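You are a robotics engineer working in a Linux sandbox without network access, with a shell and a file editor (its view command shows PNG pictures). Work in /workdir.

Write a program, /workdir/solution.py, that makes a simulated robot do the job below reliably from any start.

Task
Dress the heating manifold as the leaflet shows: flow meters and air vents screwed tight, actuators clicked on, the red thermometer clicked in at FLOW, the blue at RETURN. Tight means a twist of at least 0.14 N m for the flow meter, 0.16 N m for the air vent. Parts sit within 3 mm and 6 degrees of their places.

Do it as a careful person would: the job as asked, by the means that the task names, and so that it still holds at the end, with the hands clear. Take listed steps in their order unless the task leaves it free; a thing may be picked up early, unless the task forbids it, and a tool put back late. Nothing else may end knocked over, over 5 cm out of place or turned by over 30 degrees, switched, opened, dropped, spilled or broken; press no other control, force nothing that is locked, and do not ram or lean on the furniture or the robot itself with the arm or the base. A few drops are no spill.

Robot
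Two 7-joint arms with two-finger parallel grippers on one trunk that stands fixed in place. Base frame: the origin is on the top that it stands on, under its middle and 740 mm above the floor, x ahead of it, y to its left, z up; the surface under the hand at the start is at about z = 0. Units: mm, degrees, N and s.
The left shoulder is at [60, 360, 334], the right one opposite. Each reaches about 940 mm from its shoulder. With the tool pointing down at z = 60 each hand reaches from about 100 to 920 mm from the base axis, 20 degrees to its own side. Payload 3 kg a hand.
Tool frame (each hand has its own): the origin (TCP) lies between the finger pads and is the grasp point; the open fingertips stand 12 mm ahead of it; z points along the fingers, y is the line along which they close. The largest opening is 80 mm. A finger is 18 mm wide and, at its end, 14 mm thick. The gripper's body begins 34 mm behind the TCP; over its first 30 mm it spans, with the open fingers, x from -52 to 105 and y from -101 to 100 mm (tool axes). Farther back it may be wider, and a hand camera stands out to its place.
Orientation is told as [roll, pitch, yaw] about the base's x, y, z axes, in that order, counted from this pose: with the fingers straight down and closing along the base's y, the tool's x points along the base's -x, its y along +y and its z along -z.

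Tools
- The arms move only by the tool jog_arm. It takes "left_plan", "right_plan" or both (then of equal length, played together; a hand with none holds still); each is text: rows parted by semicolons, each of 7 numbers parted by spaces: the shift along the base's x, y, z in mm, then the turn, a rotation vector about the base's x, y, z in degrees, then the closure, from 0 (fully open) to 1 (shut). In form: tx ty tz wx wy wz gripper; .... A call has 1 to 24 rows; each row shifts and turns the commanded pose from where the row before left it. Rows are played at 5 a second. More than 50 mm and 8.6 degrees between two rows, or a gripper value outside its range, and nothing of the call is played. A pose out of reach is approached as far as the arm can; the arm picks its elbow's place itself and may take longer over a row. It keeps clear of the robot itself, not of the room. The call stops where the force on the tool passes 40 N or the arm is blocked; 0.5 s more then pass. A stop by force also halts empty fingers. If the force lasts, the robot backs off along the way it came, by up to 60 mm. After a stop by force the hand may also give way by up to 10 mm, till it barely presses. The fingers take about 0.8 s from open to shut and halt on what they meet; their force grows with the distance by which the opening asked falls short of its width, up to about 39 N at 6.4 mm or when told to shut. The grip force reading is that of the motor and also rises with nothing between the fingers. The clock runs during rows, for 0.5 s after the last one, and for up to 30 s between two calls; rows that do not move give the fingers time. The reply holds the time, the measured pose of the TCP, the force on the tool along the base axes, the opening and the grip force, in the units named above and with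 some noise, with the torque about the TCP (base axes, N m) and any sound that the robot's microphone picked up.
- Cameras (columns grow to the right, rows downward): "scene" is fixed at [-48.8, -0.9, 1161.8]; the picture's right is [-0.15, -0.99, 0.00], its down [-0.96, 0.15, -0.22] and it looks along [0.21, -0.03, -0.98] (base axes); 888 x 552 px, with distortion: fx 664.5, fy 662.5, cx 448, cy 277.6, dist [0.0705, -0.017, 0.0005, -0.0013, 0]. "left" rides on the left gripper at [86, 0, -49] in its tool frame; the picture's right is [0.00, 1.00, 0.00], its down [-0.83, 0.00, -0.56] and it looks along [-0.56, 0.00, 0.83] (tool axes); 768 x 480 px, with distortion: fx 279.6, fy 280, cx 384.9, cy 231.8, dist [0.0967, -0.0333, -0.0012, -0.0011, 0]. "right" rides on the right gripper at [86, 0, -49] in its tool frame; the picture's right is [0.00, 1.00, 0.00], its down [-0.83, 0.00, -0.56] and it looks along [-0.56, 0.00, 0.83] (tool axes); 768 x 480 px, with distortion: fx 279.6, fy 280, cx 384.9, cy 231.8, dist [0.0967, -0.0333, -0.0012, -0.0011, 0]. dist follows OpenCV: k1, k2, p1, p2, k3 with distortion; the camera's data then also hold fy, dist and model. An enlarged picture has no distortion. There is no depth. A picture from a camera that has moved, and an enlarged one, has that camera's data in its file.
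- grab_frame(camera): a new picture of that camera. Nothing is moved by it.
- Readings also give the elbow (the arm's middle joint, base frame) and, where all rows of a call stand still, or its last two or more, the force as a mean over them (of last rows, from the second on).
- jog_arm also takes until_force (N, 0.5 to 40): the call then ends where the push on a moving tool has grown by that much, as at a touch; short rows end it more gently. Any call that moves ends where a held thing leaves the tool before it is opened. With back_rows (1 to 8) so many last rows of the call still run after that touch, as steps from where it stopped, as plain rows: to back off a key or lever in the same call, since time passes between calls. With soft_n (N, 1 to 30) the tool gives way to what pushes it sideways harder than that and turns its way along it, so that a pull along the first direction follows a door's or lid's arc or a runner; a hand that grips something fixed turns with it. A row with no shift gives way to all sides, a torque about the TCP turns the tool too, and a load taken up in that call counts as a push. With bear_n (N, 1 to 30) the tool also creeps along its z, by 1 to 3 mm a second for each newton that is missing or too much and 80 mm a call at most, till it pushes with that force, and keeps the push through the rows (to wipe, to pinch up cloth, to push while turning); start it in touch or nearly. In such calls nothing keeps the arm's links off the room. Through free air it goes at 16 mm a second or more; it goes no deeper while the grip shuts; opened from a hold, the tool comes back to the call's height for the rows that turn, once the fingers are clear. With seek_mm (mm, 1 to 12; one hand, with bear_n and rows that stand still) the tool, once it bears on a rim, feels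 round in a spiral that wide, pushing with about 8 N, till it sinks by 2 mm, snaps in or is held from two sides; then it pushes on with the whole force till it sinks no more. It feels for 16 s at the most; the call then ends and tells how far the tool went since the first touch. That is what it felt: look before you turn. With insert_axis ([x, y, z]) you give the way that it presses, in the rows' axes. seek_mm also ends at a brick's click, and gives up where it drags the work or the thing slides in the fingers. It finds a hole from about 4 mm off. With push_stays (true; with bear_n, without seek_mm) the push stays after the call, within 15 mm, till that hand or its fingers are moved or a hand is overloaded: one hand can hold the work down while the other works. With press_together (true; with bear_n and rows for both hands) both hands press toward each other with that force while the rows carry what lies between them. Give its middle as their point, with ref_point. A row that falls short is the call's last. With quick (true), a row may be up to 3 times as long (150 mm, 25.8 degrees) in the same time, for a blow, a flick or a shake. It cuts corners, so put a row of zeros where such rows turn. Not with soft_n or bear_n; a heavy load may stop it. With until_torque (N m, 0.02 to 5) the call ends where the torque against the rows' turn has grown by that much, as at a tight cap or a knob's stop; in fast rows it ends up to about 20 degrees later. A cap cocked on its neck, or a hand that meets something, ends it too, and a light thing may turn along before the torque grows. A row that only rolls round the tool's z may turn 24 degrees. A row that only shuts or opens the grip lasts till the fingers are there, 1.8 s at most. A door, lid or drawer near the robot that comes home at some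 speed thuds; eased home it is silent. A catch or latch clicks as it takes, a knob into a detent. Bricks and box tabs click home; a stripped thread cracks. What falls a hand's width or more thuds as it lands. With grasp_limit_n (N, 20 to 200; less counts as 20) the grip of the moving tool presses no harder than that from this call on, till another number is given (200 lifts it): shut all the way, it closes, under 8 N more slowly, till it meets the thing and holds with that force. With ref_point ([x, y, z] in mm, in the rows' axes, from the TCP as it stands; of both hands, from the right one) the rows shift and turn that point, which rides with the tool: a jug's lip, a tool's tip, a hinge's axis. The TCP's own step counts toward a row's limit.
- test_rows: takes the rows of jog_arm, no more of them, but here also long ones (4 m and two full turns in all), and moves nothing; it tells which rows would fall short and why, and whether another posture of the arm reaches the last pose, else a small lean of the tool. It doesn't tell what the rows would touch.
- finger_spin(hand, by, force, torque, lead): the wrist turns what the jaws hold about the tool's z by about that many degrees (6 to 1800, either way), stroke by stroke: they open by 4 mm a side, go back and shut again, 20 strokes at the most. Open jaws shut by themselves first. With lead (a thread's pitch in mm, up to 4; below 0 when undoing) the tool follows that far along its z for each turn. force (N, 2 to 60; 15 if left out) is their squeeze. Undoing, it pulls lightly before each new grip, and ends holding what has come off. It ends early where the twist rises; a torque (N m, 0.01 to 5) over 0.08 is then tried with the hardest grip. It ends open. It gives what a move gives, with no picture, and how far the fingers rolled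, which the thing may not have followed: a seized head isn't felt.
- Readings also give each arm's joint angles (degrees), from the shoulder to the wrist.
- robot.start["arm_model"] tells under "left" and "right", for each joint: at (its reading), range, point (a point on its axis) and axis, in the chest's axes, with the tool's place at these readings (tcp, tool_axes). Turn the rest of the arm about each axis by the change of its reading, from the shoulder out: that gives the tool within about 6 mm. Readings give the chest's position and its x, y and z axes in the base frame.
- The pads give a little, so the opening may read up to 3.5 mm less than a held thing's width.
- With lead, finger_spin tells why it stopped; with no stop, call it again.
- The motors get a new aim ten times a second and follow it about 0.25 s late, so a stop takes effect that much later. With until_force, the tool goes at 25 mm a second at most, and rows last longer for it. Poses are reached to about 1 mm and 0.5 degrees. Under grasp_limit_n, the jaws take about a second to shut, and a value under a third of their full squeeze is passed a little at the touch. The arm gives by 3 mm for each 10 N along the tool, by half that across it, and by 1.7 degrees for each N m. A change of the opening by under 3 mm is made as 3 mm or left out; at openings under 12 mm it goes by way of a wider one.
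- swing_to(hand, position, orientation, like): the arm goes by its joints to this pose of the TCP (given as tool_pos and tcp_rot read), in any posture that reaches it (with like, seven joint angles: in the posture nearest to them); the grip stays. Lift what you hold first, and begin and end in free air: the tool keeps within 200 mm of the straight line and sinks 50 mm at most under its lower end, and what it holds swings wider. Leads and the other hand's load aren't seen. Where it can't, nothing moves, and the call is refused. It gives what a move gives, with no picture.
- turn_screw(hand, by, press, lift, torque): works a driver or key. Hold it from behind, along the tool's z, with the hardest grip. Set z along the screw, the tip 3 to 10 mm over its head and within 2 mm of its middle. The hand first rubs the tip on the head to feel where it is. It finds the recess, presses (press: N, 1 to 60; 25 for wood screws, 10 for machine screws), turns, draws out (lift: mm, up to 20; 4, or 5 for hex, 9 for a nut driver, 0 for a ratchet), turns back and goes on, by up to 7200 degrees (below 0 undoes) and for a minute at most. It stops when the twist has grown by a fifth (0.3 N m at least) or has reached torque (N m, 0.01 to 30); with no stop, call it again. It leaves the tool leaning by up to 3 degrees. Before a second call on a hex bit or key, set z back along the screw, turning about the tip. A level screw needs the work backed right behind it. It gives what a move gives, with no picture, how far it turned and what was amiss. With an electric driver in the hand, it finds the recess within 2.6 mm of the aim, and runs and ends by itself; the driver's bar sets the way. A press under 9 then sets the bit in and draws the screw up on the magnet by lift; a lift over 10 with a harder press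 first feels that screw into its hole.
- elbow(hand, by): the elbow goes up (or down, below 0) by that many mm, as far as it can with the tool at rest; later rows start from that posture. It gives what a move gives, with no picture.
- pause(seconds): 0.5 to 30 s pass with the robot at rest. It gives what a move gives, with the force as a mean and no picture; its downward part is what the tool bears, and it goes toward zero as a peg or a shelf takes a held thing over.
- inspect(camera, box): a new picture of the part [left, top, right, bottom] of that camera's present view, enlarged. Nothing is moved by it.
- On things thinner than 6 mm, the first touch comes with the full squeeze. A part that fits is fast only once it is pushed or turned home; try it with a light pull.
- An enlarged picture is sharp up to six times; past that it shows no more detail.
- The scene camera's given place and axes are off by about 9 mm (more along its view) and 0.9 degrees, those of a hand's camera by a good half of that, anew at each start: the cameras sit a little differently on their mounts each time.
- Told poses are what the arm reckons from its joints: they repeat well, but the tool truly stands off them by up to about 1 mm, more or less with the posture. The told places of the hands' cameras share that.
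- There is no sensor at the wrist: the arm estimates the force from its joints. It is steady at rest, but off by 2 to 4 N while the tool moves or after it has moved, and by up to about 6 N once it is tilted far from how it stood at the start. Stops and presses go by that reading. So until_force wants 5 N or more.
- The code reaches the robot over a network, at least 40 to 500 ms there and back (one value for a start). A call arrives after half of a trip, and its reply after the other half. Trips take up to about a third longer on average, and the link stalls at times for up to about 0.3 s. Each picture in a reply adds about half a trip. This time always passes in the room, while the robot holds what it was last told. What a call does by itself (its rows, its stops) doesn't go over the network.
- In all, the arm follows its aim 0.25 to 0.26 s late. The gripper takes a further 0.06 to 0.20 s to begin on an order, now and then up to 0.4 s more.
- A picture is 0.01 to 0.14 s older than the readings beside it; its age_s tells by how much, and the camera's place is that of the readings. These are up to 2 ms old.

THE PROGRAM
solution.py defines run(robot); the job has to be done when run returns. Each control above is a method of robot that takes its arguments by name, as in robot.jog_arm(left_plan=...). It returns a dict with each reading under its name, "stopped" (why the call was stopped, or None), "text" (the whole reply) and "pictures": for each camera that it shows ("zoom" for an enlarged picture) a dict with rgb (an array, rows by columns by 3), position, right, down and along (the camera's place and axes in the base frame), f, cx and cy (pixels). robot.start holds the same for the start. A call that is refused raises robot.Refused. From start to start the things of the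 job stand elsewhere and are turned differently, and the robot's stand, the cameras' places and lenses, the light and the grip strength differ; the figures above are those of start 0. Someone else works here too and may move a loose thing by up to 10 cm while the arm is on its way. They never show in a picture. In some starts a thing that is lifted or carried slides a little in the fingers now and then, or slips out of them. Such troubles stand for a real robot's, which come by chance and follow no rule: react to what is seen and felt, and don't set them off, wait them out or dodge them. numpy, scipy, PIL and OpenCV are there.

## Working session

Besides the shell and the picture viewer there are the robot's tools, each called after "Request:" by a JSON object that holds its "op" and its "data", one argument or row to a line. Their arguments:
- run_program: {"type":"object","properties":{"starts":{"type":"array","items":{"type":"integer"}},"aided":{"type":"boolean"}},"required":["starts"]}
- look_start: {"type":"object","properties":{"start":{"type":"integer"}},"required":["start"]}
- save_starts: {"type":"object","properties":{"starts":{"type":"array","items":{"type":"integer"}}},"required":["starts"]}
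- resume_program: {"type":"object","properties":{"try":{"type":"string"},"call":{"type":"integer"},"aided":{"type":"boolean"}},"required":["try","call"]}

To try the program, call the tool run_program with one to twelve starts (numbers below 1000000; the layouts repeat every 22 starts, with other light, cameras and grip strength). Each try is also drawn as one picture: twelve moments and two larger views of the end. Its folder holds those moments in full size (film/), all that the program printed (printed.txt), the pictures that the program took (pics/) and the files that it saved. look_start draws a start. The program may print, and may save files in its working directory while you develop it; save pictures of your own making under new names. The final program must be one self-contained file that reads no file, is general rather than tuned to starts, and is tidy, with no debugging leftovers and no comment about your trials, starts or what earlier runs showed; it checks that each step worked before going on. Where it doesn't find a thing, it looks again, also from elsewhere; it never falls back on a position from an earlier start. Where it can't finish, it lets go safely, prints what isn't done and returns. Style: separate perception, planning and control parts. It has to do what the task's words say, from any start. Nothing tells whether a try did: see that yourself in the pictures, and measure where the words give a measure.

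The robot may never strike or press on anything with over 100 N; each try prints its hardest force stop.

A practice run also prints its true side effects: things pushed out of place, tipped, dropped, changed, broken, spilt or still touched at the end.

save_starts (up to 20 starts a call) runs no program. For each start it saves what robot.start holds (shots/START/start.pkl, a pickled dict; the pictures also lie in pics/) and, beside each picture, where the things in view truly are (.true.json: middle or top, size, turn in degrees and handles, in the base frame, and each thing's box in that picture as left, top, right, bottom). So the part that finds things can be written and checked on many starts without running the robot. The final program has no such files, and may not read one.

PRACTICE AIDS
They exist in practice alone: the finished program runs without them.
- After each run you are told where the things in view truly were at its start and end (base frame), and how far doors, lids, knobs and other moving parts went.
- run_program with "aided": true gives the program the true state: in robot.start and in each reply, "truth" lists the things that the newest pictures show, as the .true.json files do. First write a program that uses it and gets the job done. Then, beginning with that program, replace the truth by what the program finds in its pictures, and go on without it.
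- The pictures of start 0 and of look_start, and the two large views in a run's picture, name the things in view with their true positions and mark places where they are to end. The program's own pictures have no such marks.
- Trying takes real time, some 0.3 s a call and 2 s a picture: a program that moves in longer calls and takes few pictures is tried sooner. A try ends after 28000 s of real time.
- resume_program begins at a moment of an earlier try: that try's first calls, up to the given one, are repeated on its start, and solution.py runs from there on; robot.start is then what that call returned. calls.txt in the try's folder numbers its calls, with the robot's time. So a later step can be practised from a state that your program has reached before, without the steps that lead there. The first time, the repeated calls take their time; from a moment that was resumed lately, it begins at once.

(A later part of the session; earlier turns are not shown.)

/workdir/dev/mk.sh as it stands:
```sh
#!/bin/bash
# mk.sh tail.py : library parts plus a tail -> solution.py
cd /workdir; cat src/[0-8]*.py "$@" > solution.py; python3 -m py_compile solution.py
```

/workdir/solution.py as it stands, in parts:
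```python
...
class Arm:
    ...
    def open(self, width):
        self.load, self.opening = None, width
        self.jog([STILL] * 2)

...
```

```bash
cd /workdir && cat src/00_head.py src/20_view.py
```

```text
"""Dresses a floor heating manifold with two arms, in the order of its leaflet.

Sections: geometry, what the things look like, perception, planning, control, the job.
Lengths are in mm and angles in degrees, in the robot's base frame unless a name says otherwise.
"""
import copy
import itertools
import re
from contextlib import suppress
from dataclasses import dataclass, replace
from functools import cache, cached_property

import cv2
import numpy as np
from scipy.optimize import least_squares
from scipy.spatial.transform import Rotation

# ======================================================================================
# Geometry
# ======================================================================================

EX, EY, UP = np.eye(3)
HANDS = ("left", "right")
TOOL_DOWN = np.diag([-1.0, 1.0, -1.0])


def unit(v):
    v = np.asarray(v, float)
    return v / np.maximum(np.linalg.norm(v, axis=-1, keepdims=True), 1e-12)


def turn(vector):
    """Rotation matrix of a rotation vector."""
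    return cv2.Rodrigues(np.radians(np.asarray(vector, float)))[0]


def turns(axis, angles):
    """Rotation matrices about one axis, one for each angle."""
    cross, angles = np.cross(np.eye(3), axis), np.radians(angles)[:, None, None]
    return np.eye(3) + np.sin(angles) * cross + (1 - np.cos(angles)) * (cross @ cross)


def angle_about(axis, a, b):
    """The angle by which a has to turn about an axis to face the way of b."""
    return np.degrees(np.arctan2(np.cross(a, b) @ axis, np.sum(a * b, -1) - (a @ axis) * (b @ axis)))


def turn_vector(matrix):
    return np.degrees(Rotation.from_matrix(matrix).as_rotvec())


def angle_between(a, b):
    return float(np.degrees(np.arccos(np.clip(unit(a) @ unit(b), -1, 1))))


def turn_onto(a, b):
    """The shortest rotation that takes direction a to direction b."""
    return turn(unit(np.cross(a, b)) * angle_between(a, b))


def direction(heading, tilt=90.0):
    """Unit vector that leans by tilt from the vertical toward heading."""
    h, t = np.radians([heading, tilt])
    return np.array([np.sin(t) * np.cos(h), np.sin(t) * np.sin(h), np.cos(t)])


def heading_of(v):
    return float(np.degrees(np.arctan2(v[1], v[0])))


def ramp(x, low, high):
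    """0 at low, 1 at high and linear between them."""
    return np.clip((x - low) / (high - low), 0, 1)


def grid(*axes):
    """All combinations of the given values, one to a row."""
    return np.stack(np.meshgrid(*axes, indexing="ij"), -1).reshape(-1, len(axes)).astype(float)


def span(half, step):
    return np.linspace(-half, half, 2 * int(np.ceil(half / step)) + 1)


class Pose:
    """A rigid placement. The z axis of a part runs from its foot to its top."""

    def __init__(self, p, R=np.eye(3)):
        self.p, self.R = np.array(p, float), np.array(R, float)

    @classmethod
    def along(cls, p, axis):
        side = unit(np.cross(EY if abs(axis[1]) < 0.9 else EX, axis))
        return cls(p, np.column_stack([side, np.cross(axis, side), axis]))

    @property
    def axis(self):
        return self.R[:, 2]

    def at(self, height):
        return self.p + height * self.axis

    def __call__(self, points):
        return np.asarray(points, float) @ self.R.T + self.p

    def local(self, points):
        return (np.asarray(points, float) - self.p) @ self.R

    def __mul__(self, other):
        return Pose(self(other.p), self.R @ other.R)

    def inverse(self):
        return Pose(-self.p @ self.R, self.R.T)

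    def shifted(self, by):
        return Pose(self.p + by, self.R)

    def turned(self, R, about):
        return Pose(about + R @ (self.p - about), R @ self.R)

    def offset_to(self, other):
        """The shift and the rotation vector that lead to another pose."""
        return np.r_[other.p - self.p, turn_vector(other.R @ self.R.T)]

    def is_near(self, other, distance, angle):
        return np.linalg.norm(other.p - self.p) < distance and np.linalg.norm(self.offset_to(other)[3:]) < angle


class Solid:
    """A box, or a cylinder round its z axis, given by its middle and its half sizes."""

    def __init__(self, pose, half, cylinder=False):
        self.pose, self.half, self.cylinder = pose, np.array(half, float), cylinder

    @classmethod
    def box(cls, x, y, z):
        low, high = np.transpose([x, y, z])
        return cls(Pose((low + high) / 2), (high - low) / 2)

    @classmethod
    def rod(cls, a, b, radius):
        a, b = np.array(a, float), np.array(b, float)
        return cls(Pose.along((a + b) / 2, unit(b - a)), [radius, radius, np.linalg.norm(b - a) / 2], True)

    def moved(self, pose):
        return Solid(pose * self.pose, self.half, self.cylinder)

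    def distance(self, points):
        """How far each point lies outside; negative inside."""
        x, y, z = np.abs(self.pose.local(points)).T
        if self.cylinder:
            over = np.array([np.hypot(x, y) - self.half[0], z - self.half[2]])
        else:
            over = np.array([x, y, z]) - self.half[:, None]
        return np.sqrt(np.sum(np.maximum(over, 0) ** 2, 0)) + np.minimum(over.max(0), 0)

    def surface(self, spacing):
        points = grid(*(span(half, spacing) for half in self.half))
        scale = np.abs(points) / self.half
        if self.cylinder:
            points[:, :2] = unit(points[:, :2]) * self.half[0] * scale[:, :2].max(1, keepdims=True)
        return self.pose(points[scale.max(1) > 0.999])

    def first_hit(self, origin, rays):
        """How far along each ray the solid begins; infinite where the ray misses it."""
        start, rays = self.pose.local(origin), rays @ self.pose.R + 1e-9
        ends = (np.array([-self.half, self.half])[:, None] - start) / rays
        enter, leave = ends.min(0), ends.max(0)
        if self.cylinder:
            flat = np.sum(rays[:, :2] ** 2, 1)
            middle = -(rays[:, :2] @ start[:2]) / flat
            chord = middle ** 2 + (self.half[0] ** 2 - start[:2] @ start[:2]) / flat
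            chord = np.sign(chord) * np.sqrt(np.abs(chord))
            enter[:, :2], leave[:, :2] = (middle - chord)[:, None], (middle + chord)[:, None]
        enter, leave = enter.max(1), leave.min(1)
        return np.where((enter < leave) & (leave > 0), enter, np.inf)



# ======================================================================================
# Perception
# ======================================================================================


class Camera:
    """What is learnt about a hand camera: its error on the mount and the colour that the table has for it."""

    def __init__(self):
        self.error = Pose(np.zeros(3))
        self.table = None


class View:
    """One picture, the camera's place and the known solids that may hide things in it."""

    def __init__(self, picture, camera, screens=()):
        self.rgb, self.camera, self.screens = picture["rgb"], camera, list(screens)
        axes = np.transpose([picture["right"], picture["down"], picture["along"]])
        self.told = Pose(picture["position"], Rotation.from_matrix(axes).as_matrix())
        self.focal = np.array([picture["f"], picture.get("fy", picture["f"])])
        self.centre = np.array([picture["cx"], picture["cy"]])
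        self.lens = np.array(picture.get("dist", np.zeros(5)), float)
        self.size = np.array(self.rgb.shape[1::-1])
        self.smoothed = {}

    @property
    def pose(self):
        return self.told * self.camera.error

    def image(self, local):
        """Pixels of points that are given in the camera's frame."""
        depth = np.maximum(local[..., 2], 1.0)
        x, y = local[..., 0] / depth, local[..., 1] / depth
        k1, k2, p1, p2, k3 = self.lens
        r2 = np.minimum(x * x + y * y, 2.6)
        gain = 1 + r2 * (k1 + r2 * (k2 + r2 * k3))
        bent = [x * gain + 2 * p1 * x * y + p2 * (r2 + 2 * x * x), y * gain + 2 * p2 * x * y + p1 * (r2 + 2 * y * y)]
        return np.stack(bent, -1) * self.focal + self.centre

    def rays(self, pixels):
        matrix = np.array([[self.focal[0], 0, self.centre[0]], [0, self.focal[1], self.centre[1]], [0, 0, 1]])
        flat = cv2.undistortPoints(np.reshape(pixels, (-1, 1, 2)).astype(float), matrix, self.lens)[:, 0]
        return np.c_[flat, np.ones(len(flat))] @ self.pose.R.T

    def on_level(self, pixels, z):
        rays = self.rays(pixels)
        return self.pose.p + rays * ((z - self.pose.p[2]) / np.minimum(rays[:, 2:], -1e-6))

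    def scale(self, point):
        """Pixels to the millimetre at a point."""
        return self.focal[0] / max(self.pose.local(point)[2], 1.0)

    def behind(self, solids):
        """The same picture, with more things that may hide parts of it."""
        view = copy.copy(self)
        view.screens = self.screens + list(solids)
        vars(view).pop("depth", None)
        return view

    @cached_property
    def depth(self):
        """How far the sight is free, at every fourth pixel."""
        columns, rows = (np.arange(2, size, 4) for size in self.size)
        rays, free = self.rays(grid(rows, columns)[:, ::-1]), np.full(len(rows) * len(columns), 1e4)
        for solid in self.screens:
            free = np.minimum(free, solid.first_hit(self.pose.p, rays))
        return cv2.erode(free.reshape(len(rows), -1).astype(np.float32), np.ones((3, 3)))

    def look(self, points):
        """The pixels of points, and whether each is in sight."""
        local = self.pose.local(points)
        pixels = self.image(local)
        cell = np.clip(pixels, 0, self.size - 1).astype(int) // 4
        inside = np.all((pixels > 5) & (pixels < self.size - 6), -1) & (local[..., 2] > 20)
        return pixels, inside & (local[..., 2] < self.depth[cell[..., 1], cell[..., 0]] + 6)

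    def tones(self, blur):
        """Logarithms of brightness, of red over green and of green over blue."""
        blur = round(max(blur, 0.6) * 2) / 2
        if blur not in self.smoothed:
            mix = np.array([[0.2, 0.4, 0.1], [1, -1, 0], [0, 1, -1]], np.float32)
            self.smoothed[blur] = cv2.GaussianBlur(np.log(self.rgb + np.float32(12)) @ mix.T, (0, 0), blur)
        return self.smoothed[blur]

    @cached_property
    def colours(self):
        """For each pixel, how much it looks like BRASS, RED, BLUE and PALE; the table is the reference."""
        red, yellow = np.moveaxis(self.tones(1)[..., 1:] - self.camera.table, -1, 0)
        is_red, is_blue = ramp(red - 0.3 * yellow, 0.2, 0.45), ramp(red + yellow, -0.7, -0.95)
        is_brass = ramp(yellow, 0.12, 0.35) * (1 - is_red)
        is_pale = ramp(red + yellow, -0.1, -0.25) * (1 - is_blue) * (1 - is_red)
        return np.dstack([is_brass, is_red, is_blue, is_pale]).astype(np.float32)


def sample(image, pixels):
    flat = pixels.reshape(-1, pixels.shape[-2], 2).astype(np.float32)
    values = cv2.remap(image, flat, None, cv2.INTER_LINEAR, borderMode=cv2.BORDER_REPLICATE)
    return values.reshape(*pixels.shape[:-1], -1)


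def learn_table(camera, views):
    """Most of the ground in front of the robot is bare table."""
    ground = grid(np.arange(150, 600, 10), np.arange(-550, 550, 10), [0])
    tones = []
    for view in views:
        pixels, seen = view.look(ground)
        tones.append(sample(view.tones(1), pixels)[seen, 1:])
    camera.table = np.median(np.vstack(tones), 0)


def across(view, points, tangents):
    """Unit vectors in the picture at right angles to an outline."""
    ahead, here = (view.image(view.pose.local(p)) for p in (points + 0.1 * tangents, points))
    return unit(ahead - here)[:, ::-1] * [1, -1]


def match_edges(view, shape, pose, reach):
    """Pairs points of a shape's outline with the nearest clear edges in the picture."""
    scale = view.scale(pose.at(shape.height / 2))
    points, tangents = shape.edges(pose, view.pose.p, max(1.0, 1.5 / scale))
    pixels, seen = view.look(points)
    if seen.sum() < 10:
        return None
    points, pixels, normals = points[seen], pixels[seen], across(view, points[seen], tangents[seen])
    reach = max(reach * scale, 1.0)
    steps = np.arange(-np.ceil(2 * reach) - 2, np.ceil(2 * reach) + 3) / 2
    line = pixels[:, None] + normals[:, None] * steps[:, None]
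    beside = normals[:, None, ::-1] * [1, -1] * max(0.4 * scale, 0.7)
    tones = view.tones(min(0.4 * scale, 1.5))
    profile = sum(sample(tones, line + side * beside) for side in (-1, 0, 1)) / 3
    slope = np.linalg.norm(profile[:, 2:] - profile[:, :-2], axis=2)
    before, here, after, steps = slope[:, :-2], slope[:, 1:-1], slope[:, 2:], steps[2:-2]
    merit = np.minimum(here, 0.3) * ((here > before) & (here >= after)) * np.exp(-(steps / reach) ** 2)
    best = np.arange(len(points)), merit.argmax(1)
    bend = np.minimum(before[best] - 2 * here[best] + after[best], -1e-9)
    found = pixels + normals * (steps[best[1]] + 0.25 * (before[best] - after[best]) / bend)[:, None]
    clear = merit[best] > 0.012
    return pose.local(points[clear]), normals[clear], found[clear], reach


def fit(arrange, spreads, reaches):
    """Finds the numbers with which outlines lie best on the edges in their pictures.

    arrange(numbers) lists (view, shape, pose); the numbers start at zero and are expected within spreads."""
    spreads, numbers = np.array(spreads, float), np.zeros(len(spreads))
    for reach in reaches:
        matches = [match_edges(*sighting, reach) for sighting in arrange(numbers)]

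        def misses(trial):
            rows = [np.zeros(0)]
            for (view, _, pose), match in zip(arrange(trial), matches):
                if match:
                    points, normals, found, pixels = match
                    rows.append(np.sum((view.image(view.pose.local(pose(points))) - found) * normals, 1) / pixels)
            return np.concatenate(rows) * 2.5

        miss = misses(numbers)
        slopes = np.column_stack([(misses(numbers + step) - miss) / 0.01 for step in np.diag(spreads) * 0.01])
        change = np.zeros(len(spreads))
        for _ in range(4):
            weighted = slopes.T / (1 + (miss + slopes @ change) ** 2) / 10
            change = -np.linalg.solve(weighted @ slopes + np.eye(len(change)), weighted @ miss + numbers / spreads)
        numbers = numbers + change * spreads
    return numbers


def flat_pose(x, y, heading):
    return Pose([x, y, 0], turn(heading * UP))


def find_manifold(views):
    """Slides the pattern of brass fittings and bare steel over the pictures."""
    plain = Manifold(Pose(-Manifold.MIDDLE * [1, 1, 0]))
    brass = np.array([pose.at(shape.height / 2) for shape, pose in plain.fittings])
    steel = plain.pose(grid([plain.RETURN, plain.FLOW], [25, -25, -75, -125, -185], [plain.BAR]))
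    xs, ys = np.arange(0, 720, 3.0), np.arange(-600, 600, 3.0)
    maps = []
    for colour, level in ((BRASS, brass[0, 2]), (PALE, plain.BAR)):
        looks = [(view, *view.look(grid(xs, ys, [level]).reshape(len(xs), -1, 3))) for view in views]
        total = sum(sample(view.colours, pixels)[..., colour] * seen for view, pixels, seen in looks)
        maps.append(cv2.GaussianBlur(total / (sum(seen for *_, seen in looks) + 0.1), (0, 0), 1.5).astype(np.float32))
    best = (0.0, None)
    for heading in span(60, 3):
        score = 1.0
        for image, points in zip(maps, (brass, steel)):
            shifts = np.round(flat_pose(0, 0, heading)(points)[:, :2] / 3).astype(int)
            score = score * sum(np.roll(image, -shift, (0, 1)) for shift in shifts) / len(shifts)
        i, j = np.unravel_index(score.argmax(), score.shape)
        if score[i, j] > best[0]:
            best = (score[i, j], flat_pose(xs[i], ys[j], heading) * plain.pose)
    return Manifold(best[1]) if best[0] > 0.3 else None


def align_view(view, manifold):
    """The shift of the manifold, over the table and toward the camera, with which its fittings look most like brass."""
    toward = unit(view.pose.p - manifold.pose(Manifold.MIDDLE))
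    shifts = grid(span(24, 1.5), span(24, 1.5), span(30, 6)) @ np.array([EX, EY, toward])
    score = np.zeros(len(shifts))
    for shape, pose in manifold.fittings:
        points, _, areas = shape.skin(pose, view.pose.p, 4.0)
        pixels = view.image(view.pose.local(points + shifts[:, None]))
        score += sample(view.colours, pixels)[..., BRASS] @ (areas * view.look(points)[1])
    return shifts[score.argmax()]


def outline_match(views, manifold):
    """How much of the fittings' outlines lies on edges of the pictures."""
    matches = [edge_match(view, shape, pose, IN_PLACE, 0.4)[0] for view in (view.behind([]) for view in views)
               for shape, pose in manifold.fittings if view.look(shape.middle(pose)[None])[1][0]]
    return sum(matches) / max(len(matches), 12)


def calibrate(camera, views, manifold):
    """Finds the error of one camera's mount together with the manifold's exact pose."""
    camera.error, feet = Pose(np.zeros(3)), np.array([pose.p for _, pose in manifold.fittings])
    views = [view for view in (view.behind([]) for view in views) if view.look(feet + 10 * UP)[1].sum() >= 8]
    targets = [unit(view.pose.local(feet + align_view(view, manifold))) for view in views]
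    spreads = np.array([10, 10, 3, 8, 8, 12, 0.7, 0.7, 0.7])

    def arrange(numbers):
        camera.error = Pose(numbers[3:6], turn(numbers[6:]))
        return Manifold(manifold.pose * flat_pose(*numbers[:3]))

    def misses(numbers):
        points = np.array([pose.p for _, pose in arrange(numbers).fittings])
        rows = [(unit(view.pose.local(points)) - target).ravel() * 100 for view, target in zip(views, targets)]
        return np.concatenate([*rows, numbers / spreads])

    def polish(rough):
        fresh = [view.behind([]) for view in views]

        def sightings(numbers):
            fittings = arrange(rough + numbers).fittings
            return [(view, shape, pose) for view in fresh for shape, pose in fittings]

        return rough + fit(sightings, spreads, (3, 2.5, 2, 1.5, 1, 0.7, 0.7))

    return arrange(polish(polish(least_squares(misses, np.zeros(len(spreads)), loss="soft_l1").x)))


def find_leaflet(views, manifold):
    """The leaflet stands behind the manifold, more or less to one side. It is pale, and ruled down its middle and sides."""

    def mean_over(poses, points, image_of):
        looks = [(view, *view.look(np.array([pose(points) for pose in poses]))) for view in views]
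        total = sum(sample(image_of(view), pixels)[..., 0] * seen for view, pixels, seen in looks)
        return np.mean(total / (sum(seen for *_, seen in looks) + 0.1), 1)

    def paleness(poses, points):
        return mean_over(poses, points, lambda view: view.colours[..., PALE] - 0.5)

    def thin_lines(view):
        return np.minimum(cv2.morphologyEx(view.tones(0.6)[..., 0], cv2.MORPH_BLACKHAT, np.ones((5, 5))), 0.08)

    poses = [manifold.pose * Leaflet.USUAL * Pose(y * EY) for y in span(600, 2)]
    pale = paleness(poses, grid([0], [0], [10, 25, 40, 55]))
    pose = poses[np.convolve(pale, np.ones(int(Leaflet.width / 2)), "same").argmax()]
    poses = [pose.turned(turn(angle * UP), pose.p).shifted(x * EX) for x, angle in grid(span(30, 1), span(8, 0.4))]
    pose = poses[np.argmax(paleness(poses, Leaflet.FOOT + 3 * UP) - paleness(poses, Leaflet.FOOT - 3 * UP))]
    poses = [pose * Pose(y * EY) for y in span(25, 1)]
    return poses[mean_over(poses, Leaflet.RULES, thin_lines).argmax()]
```

```bash
cd /workdir && cat src/30_find.py
```

```text
LIKELY, SURE = 0.45, 0.75
IN_PLACE = np.zeros((1, 3))


def colour_match(view, kind, pose, shifts):
    """For each shift of a pose: how well the part's faces have their colours, and how much of them is in sight."""
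    points, colours, areas = kind.skin(pose, view.pose.p, 3.5)
    pixels, seen = view.look(points + shifts[:, None])
    agree = np.take_along_axis(sample(view.colours, pixels), colours[None, :, None], 2)[..., 0]
    weights = seen * areas / np.sqrt(np.bincount(colours, areas))[colours]
    return np.sum(agree * weights, 1) / (weights.sum(1) + 1e-6), seen @ areas / areas.sum()


def edge_hits(view, kind, pose, shifts, tolerance):
    """For each shift of a pose and each point of the part's outline: how clear an edge the picture shows there,
    and whether the point is in sight. Also each point's share of the outline, and the way that it faces."""
    points, tangents = kind.edges(pose, view.pose.p, 3.5)
    pixels, seen = view.look(points + shifts[:, None])
    scale = view.scale(kind.middle(pose))
    blur = max(tolerance * scale, 1.0)
    normals, tones = across(view, points, tangents), view.tones(blur * 0.8)
    over, along = (np.linalg.norm(sample(tones, pixels + way) - sample(tones, pixels - way), axis=2)
                   for way in 1.3 * blur * np.array([normals, normals[:, ::-1] * [1, -1]]))
    flat = pixels[len(shifts) // 2] / scale
    shares = 1 / np.sum(ramp(np.linalg.norm(flat - flat[:, None], axis=2), 3, 0), 1)
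    outward = normals * np.sign(np.sum(normals * (flat - flat.mean(0)), 1, keepdims=True))
    return ramp(over - 2 * along, 0.01, 0.1) * seen, seen, shares, outward


def edge_match(view, kind, pose, shifts, tolerance):
    """For each shift of a pose: how much of the part's outline lies on edges of the picture."""
    hits, seen, shares, _ = edge_hits(view, kind, pose, shifts, tolerance)
    return hits @ shares / (seen @ shares + 1e-6)


def stands_out(view, kind, pose):
    """Whether the picture has edges on all sides of a part. The walls and the leaflet are grey too, but have not."""
    hits, _, shares, outward = edge_hits(view, kind, pose, IN_PLACE, 0.7)
    sides = np.maximum(turns(UP, np.arange(0, 360, 30))[:, :2, 0] @ outward.T, 0) ** 2 * shares
    return np.min(sides @ hits[0] / sides.sum(1)) > 0.12


def likeness(view, kind, pose, shifts=IN_PLACE, tolerance=0.7):
    """For each shift of a pose: how well the picture shows the part there (0 to 1), and how much of it is in sight."""
    colour, in_sight = colour_match(view, kind, pose, shifts)
    return np.sqrt(colour * edge_match(view, kind, pose, shifts, tolerance)), in_sight


def best_views(views, kind, pose, count):
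    """The views that show most of a part, and show it largest."""
    probes = pose(grid([-kind.radius, kind.radius], [-kind.radius, kind.radius], [0.3, 0.9]) * [0.7, 0.7, kind.height])
    merits = []
    for view in views:
        steep = unit(view.pose.p - pose.p)[2]
        merits.append(view.look(probes)[1].mean() ** 3 * view.scale(pose.p) * ramp(steep, 0.2, 0.8))
    return [views[i] for i in np.argsort(merits)[::-1][:count] if merits[i] > 0.25 * max(merits) > 0]


def judge(views, kind, pose, shifts=IN_PLACE, tolerance=0.7):
    """The likeness over several views, for each shift."""
    if not views:
        return np.zeros(len(shifts))
    scores, weights = np.moveaxis([likeness(view, kind, pose, shifts, tolerance) for view in views], 1, 0)
    return np.sum(scores * weights ** 2, 0) / np.maximum(np.sum(weights ** 2, 0), 0.3 * len(views))


def refine(views, shape, pose, spreads, reaches, frame=np.eye(3)):
    """Fits a pose to the pictures. The spreads are those of its shift and its turn, in the axes of frame."""
    middle = pose.at(shape.height / 2)

    def place(numbers):
        return pose.turned(turn(frame @ numbers[3:]), middle).shifted(frame @ numbers[:3])

    return place(fit(lambda numbers: [(view, shape, place(numbers)) for view in views], spreads, reaches))


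def refine_resting(views, kind, pose, manifold, reaches=(2.5, 1.8, 1.2, 0.8)):
    """Fits a part that rests on the ground. Only a thermometer may lean on something at an angle of its own."""
    tilt = kind.settled(angle_between(pose.axis, UP))
    if 20 < tilt < 70:
        return refine(views, kind, pose, (4, 4, 2, 8, 8, 10), reaches)
    fitted = refine(views, kind, pose, (4, 4, 0.4, 0.4, 0.4, 10), reaches)
    return kind.resting(manifold.ground(kind.middle(fitted)), heading_of(fitted.axis), tilt)


def colour_peaks(views, colour, level, size, cells):
    """The cells over which the views agree most on a colour at some height."""
    total, count = np.zeros((2, *cells.shape[:2]), np.float32)
    for view in views:
        pixels, seen = view.look(cells + level * UP)
        total += sample(view.colours, pixels)[..., colour] * seen
        count += seen
    pitch = np.linalg.norm(cells[0, 0] - cells[0, 1])
    share = cv2.GaussianBlur(total / np.maximum(count, 1), (0, 0), 0.75 * size / pitch)
    return cells[(share >= cv2.dilate(share, np.ones((7, 7)))) & (share > 0.08)]


def guesses(views, kind, tilt, mark, manifold, cells):
    """Rough poses of what might be parts of a kind that rest at a tilt."""
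    colour, height, radius = mark
    shifts = grid(*[span(max(8, 0.7 * kind.radius), 2)] * 2, [0])
    poses = [kind.resting(np.zeros(3), heading, tilt) for heading in range(0, 360 if tilt % 180 else 1, 15)]
    for peak in colour_peaks(views, colour, poses[0].at(height)[2], radius, cells):
        placed = [pose.shifted(manifold.ground(peak) - pose.at(height) * [1, 1, 0]) for pose in poses]
        chosen = best_views(views, kind, placed[0], 2)
        if judge(chosen, kind, placed[0], shifts, 2.0).max() < 0.15:
            continue
        scores = np.array([judge(chosen, kind, pose, shifts, 1.5) for pose in placed])
        best = scores.max(1)
        for i in np.argsort(best)[::-1]:
            if best[i] > max(0.3, 0.8 * best.max()) and best[i] >= max(best[i - 1], best[(i + 1) % len(best)]):
                yield placed[i].shifted(shifts[scores[i].argmax()])


def sunk_in(kind, pose, solids):
    """Whether a part would stand inside one of the solids."""
    core = pose(np.outer([kind.marks[0][1], 0.75 * kind.height], UP))
    return any(solid.distance(core).min() < 4 for solid in solids)


def find_parts(views, manifold, kinds, middle, reach, taken):
    """Lists (score, kind, pose) for the loose parts near a place and outside the taken room, the surest first."""
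    xs, ys = (middle[i] + span(reach[i], 3) for i in range(2))
    cells = grid(xs, ys, [0]).reshape(len(xs), len(ys), 3)
    found = []
    for kind, tilt, mark in ((kind, tilt, mark) for kind in kinds for tilt in (0.0, *kind.tilts) for mark in kind.marks):
        for pose in guesses(views, kind, tilt, mark, manifold, cells):
            if manifold.on_table(pose.p) and not sunk_in(kind, pose, taken):
                chosen = best_views(views, kind, pose, 4)
                pose = refine_resting(chosen, kind, pose, manifold)
                if not kind.grey or any(stands_out(view, kind, pose) for view in chosen):
                    found.append((float(judge(chosen, kind, pose)[0]), kind, pose))
    kept, taken = [], list(taken)
    for score, kind, pose in sorted(found, key=lambda entry: -entry[0]):
        if score > LIKELY and not sunk_in(kind, pose, taken):
            kept.append((score, kind, pose))
            taken += [solid.moved(pose) for solid in kind.solids]
    return kept


def is_gone(views, kind, pose):
    """Whether the pictures have a good sight of a part's place and do not show it there."""
    clear = [view for view in best_views(views, kind, pose, 3)
             if likeness(view, kind, pose)[1][0] > 0.9 and view.scale(pose.p) > 0.7]
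    shifts = grid(span(3, 1.5), span(3, 1.5), [0])
    return bool(clear) and max(judge([view], kind, pose, shifts).max() for view in clear) < 0.8 * LIKELY


def locate_resting(views, kind, pose, manifold):
    """The exact pose of a part that rests about where it is expected, and how sure that is."""
    shifts = grid(span(6, 1), span(6, 1), [0])
    pose = pose.shifted(shifts[judge(views, kind, pose, shifts, 1.0).argmax()])
    pose = refine_resting(views, kind, pose, manifold, (2, 1.5, 1, 0.7, 0.5))
    return pose, float(judge(views, kind, pose, tolerance=0.5)[0])


def locate_held(view, kind, pose, tool):
    """The exact pose of a part between the fingers, where it may have slid or swung, and how sure that is.
    A grey part is told by its outline alone, since what lies behind it is often grey as well."""

    def merit(candidate, shifts, tolerance):
        colour = 1.0 if kind.grey else colour_match(view, kind, candidate, shifts)[0]
        slide = np.linalg.norm(kind.middle(candidate) + shifts - kind.middle(pose), axis=1)
        return (np.sqrt(colour) * edge_match(view, kind, candidate, shifts, tolerance)
                - slide / 80 - angle_between(candidate.axis, pose.axis) / 150)

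    shifts, starts = grid(span(8, 1), [0], span(11, 1)) @ tool.R.T, []
    for swing in span(20, 5):
        swung = pose.turned(turn(swing * tool.R[:, 1]), tool.p)
        merits = merit(swung, shifts, 0.7)
        starts.append((merits.max(), swung.shifted(shifts[merits.argmax()])))
    starts = [pose] + [start for _, start in sorted(starts, key=lambda entry: -entry[0])[:4]]
    fits = [refine([view], kind, start, (3, 0.7, 3, 0.7, 4, 0.7), (2, 1.5, 1, 0.7, 0.5, 0.4), tool.R) for start in starts]
    best = max(fits, key=lambda fitted: merit(fitted, IN_PLACE, 0.3)[0])
    return best, float(edge_match(view, kind, best, IN_PLACE, 0.4)[0])


def locate_guide(view, shape, pose):
    """The shift over the table that puts a stud, a well or a fitted part where the picture shows it."""
    return refine([view], shape, pose, (1.5, 1.5, 0.1, 0.1, 0.1, 0.1), (2, 1.5, 1, 0.7, 0.5)).p - pose.p


def locate_fitted(view, kind, pose):
    """The pose of a part on its guide, where it may stand too high, and how sure that is."""
    rises = grid([0], [0], np.arange(-2, 16, 0.5))
    pose = pose.shifted(rises[judge([view], kind, pose, rises, 0.5).argmax()])
    pose = refine([view], kind, pose, (0.3, 0.3, 2, 1, 1, 0.1), (1.2, 0.8, 0.6, 0.4))
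    return pose, float(judge([view], kind, pose, tolerance=0.5)[0])
```

```bash
cd /workdir && dev/mk.sh dev/log.py dev/t_job.py && python3 -c "import ast;ast.parse(open('solution.py').read())"
```

```text
(no output)
```

Request:
{"op": "run_program", "data": {
  "starts": [62,63,64,65,67]
}}

```text
start 62: the program ran to its end; ended at 2509 s after 1057 calls; force stops 0; side effects: none; picture: runs/051_start62/film.png
truly, at the start (base frame, mm): locking collar middle [42.0, 200.0, 8.0], turned -120.0 degrees; adapter ring middle [194.0, -73.0, 6.0], turned -128.0 degrees; locking collar middle [352.0, 371.0, 8.0], turned 89.0 degrees; adapter ring middle [182.0, -136.0, 6.0], turned -159.0 degrees; locking collar middle [542.0, 234.0, 8.0], turned 42.0 degrees; adapter ring middle [172.0, -230.0, 6.0], turned 17.0 degrees; locking collar middle [441.0, 267.0, 8.0], turned 155.0 degrees; adapter ring middle [416.0, -270.0, 6.0], turned -164.0 degrees; flow meter middle [277.0, 206.0, 11.0], turned 164.0 degrees; valve actuator middle [351.0, -320.0, 21.0], turned 148.0 degrees; flow meter middle [135.0, 171.0, 11.0], turned 172.0 degrees; valve actuator middle [209.0, -305.0, 21.0], turned -158.0 degrees; flow meter middle [378.0, 190.0, 11.0], turned -165.0 degrees; valve actuator middle [451.0, -331.0, 27.0], turned -91.0 degrees; flow meter middle [367.0, 297.0, 28.0], turned -112.0 degrees; valve actuator middle [530.0, -385.0, 21.0], turned 123.0 degrees
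truly, at the end (base frame, mm): locking collar middle [376.0, -115.0, 74.0], turned -159.0 degrees; adapter ring middle [285.0, -115.0, 72.0], turned 34.0 degrees; locking collar middle [375.0, -15.0, 74.0], turned 107.0 degrees; adapter ring middle [285.0, -15.0, 72.0], turned 142.0 degrees; locking collar middle [375.0, -64.0, 74.0], turned 9.0 degrees; adapter ring middle [285.0, -65.0, 72.0], turned -60.0 degrees; locking collar middle [375.0, 35.0, 74.0], turned 36.0 degrees; flow meter middle [375.0, -15.0, 94.0], turned 36.0 degrees; valve actuator middle [285.0, -15.0, 93.0], turned -56.0 degrees; flow meter middle [375.0, -115.0, 94.0], turned 59.0 degrees; valve actuator middle [285.0, -115.0, 93.0], turned 113.0 degrees; flow meter middle [375.0, -65.0, 94.0], turned 56.0 degrees; valve actuator middle [285.0, 35.0, 93.0], turned -43.0 degrees; flow meter middle [375.0, 35.0, 94.0], turned -118.0 degrees; valve actuator middle [285.0, -65.0, 93.0], turned 32.0 degrees; air vent middle [285.0, -180.0, 93.0], turned -165.0 degrees
Trying again: the fingers did not close on the adapter ring.
The manifold is dressed.
calls 1056 t 2508.3 cpu 176

start 63: the program ran to its end; ended at 2221 s after 989 calls; force stops 0; side effects: none; picture: runs/051_start63/film.png
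truly, at the start (base frame, mm): locking collar middle [239.0, 202.0, 8.0], turned -172.0 degrees; adapter ring middle [143.0, -236.0, 6.0], turned -151.0 degrees; locking collar middle [273.0, 255.0, 8.0], turned -6.0 degrees; adapter ring middle [424.0, -476.0, 6.0], turned 99.0 degrees; locking collar middle [166.0, -41.0, 8.0], turned 7.0 degrees; adapter ring middle [191.0, 69.0, 6.0], turned -45.0 degrees; locking collar middle [482.0, 184.0, 8.0], turned 1.0 degrees; adapter ring middle [152.0, -99.0, 6.0], turned 7.0 degrees; flow meter middle [296.0, 206.0, 28.0], turned -76.0 degrees; valve actuator middle [242.0, -290.0, 27.0], turned -88.0 degrees; flow meter middle [337.0, 266.0, 11.0], turned -137.0 degrees; valve actuator middle [350.0, -335.0, 27.0], turned -82.0 degrees; flow meter middle [352.0, 179.0, 28.0], turned -79.0 degrees; valve actuator middle [560.0, -325.0, 21.0], turned 10.0 degrees; flow meter middle [449.0, 339.0, 11.0], turned -74.0 degrees; valve actuator middle [497.0, -423.0, 21.0], turned -124.0 degrees
truly, at the end (base frame, mm): locking collar middle [375.0, -65.0, 74.0], turned 147.0 degrees; adapter ring middle [285.0, -66.0, 72.0], turned 160.0 degrees; locking collar middle [375.0, -15.0, 74.0], turned -48.0 degrees; adapter ring middle [285.0, 35.0, 72.0], turned -140.0 degrees; locking collar middle [375.0, -115.0, 74.0], turned 15.0 degrees; adapter ring middle [285.0, -15.0, 72.0], turned -65.0 degrees; locking collar middle [375.0, 35.0, 74.0], turned -119.0 degrees; adapter ring middle [285.0, -116.0, 72.0], turned 71.0 degrees; flow meter middle [375.0, 35.0, 94.0], turned -82.0 degrees; valve actuator middle [285.0, -15.0, 93.0], turned 106.0 degrees; flow meter middle [375.0, -115.0, 94.0], turned -52.0 degrees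; valve actuator middle [285.0, 35.0, 93.0], turned -46.0 degrees; flow meter middle [375.0, -15.0, 94.0], turned 89.0 degrees; valve actuator middle [285.0, -115.0, 93.0], turned 52.0 degrees; flow meter middle [375.0, -65.0, 94.0], turned 89.0 degrees; valve actuator middle [285.0, -65.0, 93.0], turned 112.0 degrees
Trying again: the flow meter slipped out of the fingers.
Trying again: the air vent slipped out of the fingers.
Trying again: the fingers did not close on the adapter ring.
The manifold is dressed.
calls 988 t 2220.5 cpu 160

start 64: the program ran to its end; ended at 2785 s after 1156 calls; force stops 0; side effects: none; picture: runs/051_start64/film.png
truly, at the start (base frame, mm): locking collar middle [75.0, -61.0, 8.0], turned -60.0 degrees; adapter ring middle [440.0, -525.0, 6.0], turned 131.0 degrees; locking collar middle [354.0, 300.0, 8.0], turned 40.0 degrees; adapter ring middle [188.0, -213.0, 6.0], turned -103.0 degrees; locking collar middle [102.0, 139.0, 8.0], turned 72.0 degrees; adapter ring middle [200.0, -432.0, 6.0], turned -69.0 degrees; locking collar middle [552.0, 153.0, 8.0], turned 82.0 degrees; adapter ring middle [170.0, -491.0, 6.0], turned -87.0 degrees; flow meter middle [306.0, 101.0, 11.0], turned -171.0 degrees; valve actuator middle [339.0, -360.0, 21.0], turned -94.0 degrees; flow meter middle [248.0, 154.0, 11.0], turned -166.0 degrees; valve actuator middle [329.0, -451.0, 21.0], turned -140.0 degrees; flow meter middle [392.0, 133.0, 28.0], turned -111.0 degrees; valve actuator middle [430.0, -380.0, 21.0], turned -41.0 degrees; flow meter middle [468.0, 133.0, 11.0], turned -88.0 degrees; valve actuator middle [588.0, -436.0, 21.0], turned -131.0 degrees
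truly, at the end (base frame, mm): locking collar middle [376.0, -215.0, 74.0], turned -63.0 degrees; locking collar middle [375.0, -65.0, 74.0], turned 59.0 degrees; locking collar middle [375.0, -165.0, 74.0], turned -78.0 degrees; locking collar middle [375.0, -116.0, 74.0], turned -21.0 degrees; flow meter middle [375.0, -215.0, 94.0], turned -70.0 degrees; valve actuator middle [285.0, -215.0, 93.0], turned -4.0 degrees; flow meter middle [375.0, -165.0, 94.0], turned -83.0 degrees; valve actuator middle [285.0, -165.0, 93.0], turned 14.0 degrees; flow meter middle [375.0, -65.0, 94.0], turned 81.0 degrees; valve actuator middle [285.0, -65.0, 93.0], turned 48.0 degrees; flow meter middle [375.0, -115.0, 94.0], turned 10.0 degrees; valve actuator middle [285.0, -115.0, 93.0], turned 52.0 degrees; air vent middle [375.0, -280.0, 93.0], turned -95.0 degrees; red thermometer middle [375.0, 4.0, 84.0], turned -84.0 degrees; air vent middle [285.0, -280.0, 93.0], turned -72.0 degrees; blue thermometer middle [285.0, 4.0, 84.0], turned -12.0 degrees
Trying again: the locking collar slipped out of the fingers.
Trying again: the locking collar slipped out of the fingers.
Trying again: the actuator is not where it was expected.
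The manifold is dressed.
calls 1154 t 2785.1 cpu 216

start 65: the program ran to its end; ended at 2143 s after 1034 calls; force stops 0; side effects: none; picture: runs/051_start65/film.png
truly, at the start (base frame, mm): locking collar middle [180.0, -117.0, 8.0], turned 32.0 degrees; adapter ring middle [213.0, -429.0, 6.0], turned -177.0 degrees; locking collar middle [178.0, 210.0, 8.0], turned -161.0 degrees; adapter ring middle [352.0, -574.0, 6.0], turned 105.0 degrees; locking collar middle [166.0, 118.0, 8.0], turned -85.0 degrees; adapter ring middle [171.0, -248.0, 6.0], turned -14.0 degrees; locking collar middle [394.0, 210.0, 8.0], turned 13.0 degrees; adapter ring middle [441.0, -426.0, 6.0], turned 96.0 degrees; flow meter middle [250.0, 88.0, 11.0], turned 20.0 degrees; valve actuator middle [359.0, -394.0, 27.0], turned -116.0 degrees; flow meter middle [257.0, 299.0, 11.0], turned 89.0 degrees; valve actuator middle [351.0, -491.0, 21.0], turned -90.0 degrees; flow meter middle [462.0, 117.0, 11.0], turned 137.0 degrees; valve actuator middle [484.0, -335.0, 27.0], turned -98.0 degrees; flow meter middle [442.0, 281.0, 11.0], turned 38.0 degrees; valve actuator middle [455.0, -490.0, 21.0], turned -117.0 degrees
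truly, at the end (base frame, mm): locking collar middle [375.0, -215.0, 74.0], turned 133.0 degrees; adapter ring middle [285.0, -215.0, 72.0], turned -145.0 degrees; locking collar middle [375.0, -115.0, 74.0], turned 77.0 degrees; adapter ring middle [285.0, -65.0, 72.0], turned 165.0 degrees; locking collar middle [375.0, -165.0, 74.0], turned 33.0 degrees; adapter ring middle [285.0, -115.0, 72.0], turned 15.0 degrees; locking collar middle [375.0, -65.0, 74.0], turned -106.0 degrees; adapter ring middle [285.0, -165.0, 72.0], turned -24.0 degrees; flow meter middle [375.0, -215.0, 94.0], turned -69.0 degrees; valve actuator middle [285.0, -115.0, 93.0], turned -64.0 degrees; flow meter middle [375.0, -115.0, 94.0], turned -40.0 degrees; valve actuator middle [285.0, -165.0, 93.0], turned -6.0 degrees; flow meter middle [375.0, -165.0, 94.0], turned 111.0 degrees; valve actuator middle [285.0, -65.0, 93.0], turned -2.0 degrees; flow meter middle [375.0, -65.0, 94.0], turned -96.0 degrees; valve actuator middle [285.0, -215.0, 93.0], turned 77.0 degrees
Trying again: the left arm does not get to its place.
Trying again: the flow meter slipped out of the fingers.
Trying again: the actuator slipped out of the fingers.
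The manifold is dressed.
calls 1030 t 2142.5 cpu 203

start 67: the program ran to its end; ended at 2553 s after 1255 calls; force stops 1, the hardest at 40 N; side effects: none; picture: runs/051_start67/film.png
truly, at the start (base frame, mm): locking collar middle [25.0, 125.0, 8.0], turned -104.0 degrees; adapter ring middle [82.0, -138.0, 6.0], turned 173.0 degrees; locking collar middle [465.0, 212.0, 8.0], turned 6.0 degrees; adapter ring middle [122.0, -250.0, 6.0], turned -98.0 degrees; locking collar middle [139.0, -134.0, 8.0], turned 20.0 degrees; locking collar middle [338.0, 180.0, 8.0], turned 162.0 degrees; adapter ring middle [379.0, -490.0, 6.0], turned -24.0 degrees; flow meter middle [294.0, 88.0, 28.0], turned -110.0 degrees; valve actuator middle [216.0, -391.0, 27.0], turned -85.0 degrees; flow meter middle [257.0, 192.0, 11.0], turned 107.0 degrees; valve actuator middle [292.0, -433.0, 27.0], turned -96.0 degrees; flow meter middle [227.0, 86.0, 11.0], turned 178.0 degrees; valve actuator middle [381.0, -388.0, 21.0], turned -18.0 degrees; flow meter middle [354.0, 107.0, 11.0], turned 92.0 degrees; valve actuator middle [503.0, -399.0, 21.0], turned 28.0 degrees; air vent middle [404.0, -194.0, 27.0], turned -75.0 degrees
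truly, at the end (base frame, mm): locking collar middle [325.0, -216.0, 74.0], turned -4.0 degrees; adapter ring middle [235.0, -215.0, 72.0], turned 95.0 degrees; locking collar middle [325.0, -66.0, 74.0], turned -113.0 degrees; locking collar middle [325.0, -165.0, 74.0], turned 21.0 degrees; adapter ring middle [235.0, -165.0, 72.0], turned 45.0 degrees; locking collar middle [325.0, -115.0, 74.0], turned -179.0 degrees; adapter ring middle [235.0, -115.0, 72.0], turned -72.0 degrees; flow meter middle [325.0, -65.0, 94.0], turned -157.0 degrees; valve actuator middle [235.0, -65.0, 93.0], turned 42.0 degrees; flow meter middle [325.0, -115.0, 94.0], turned -59.0 degrees; valve actuator middle [235.0, -115.0, 93.0], turned -102.0 degrees; flow meter middle [325.0, -215.0, 94.0], turned 61.0 degrees; valve actuator middle [235.0, -165.0, 93.0], turned 14.0 degrees; flow meter middle [325.0, -165.0, 94.0], turned -27.0 degrees; valve actuator middle [235.0, -215.0, 93.0], turned -5.0 degrees; air vent middle [325.0, -280.0, 93.0], turned -38.0 degrees
The fingers slip on the air vent at RETURN before it is felt to be tight.
Trying again: the air vent at RETURN is not seen home on its place.
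Trying again: the air vent does not come up.
The fingers slip on the air vent at RETURN before it is felt to be tight.
The manifold is dressed.
calls 1242 t 2552.7 cpu 236
```

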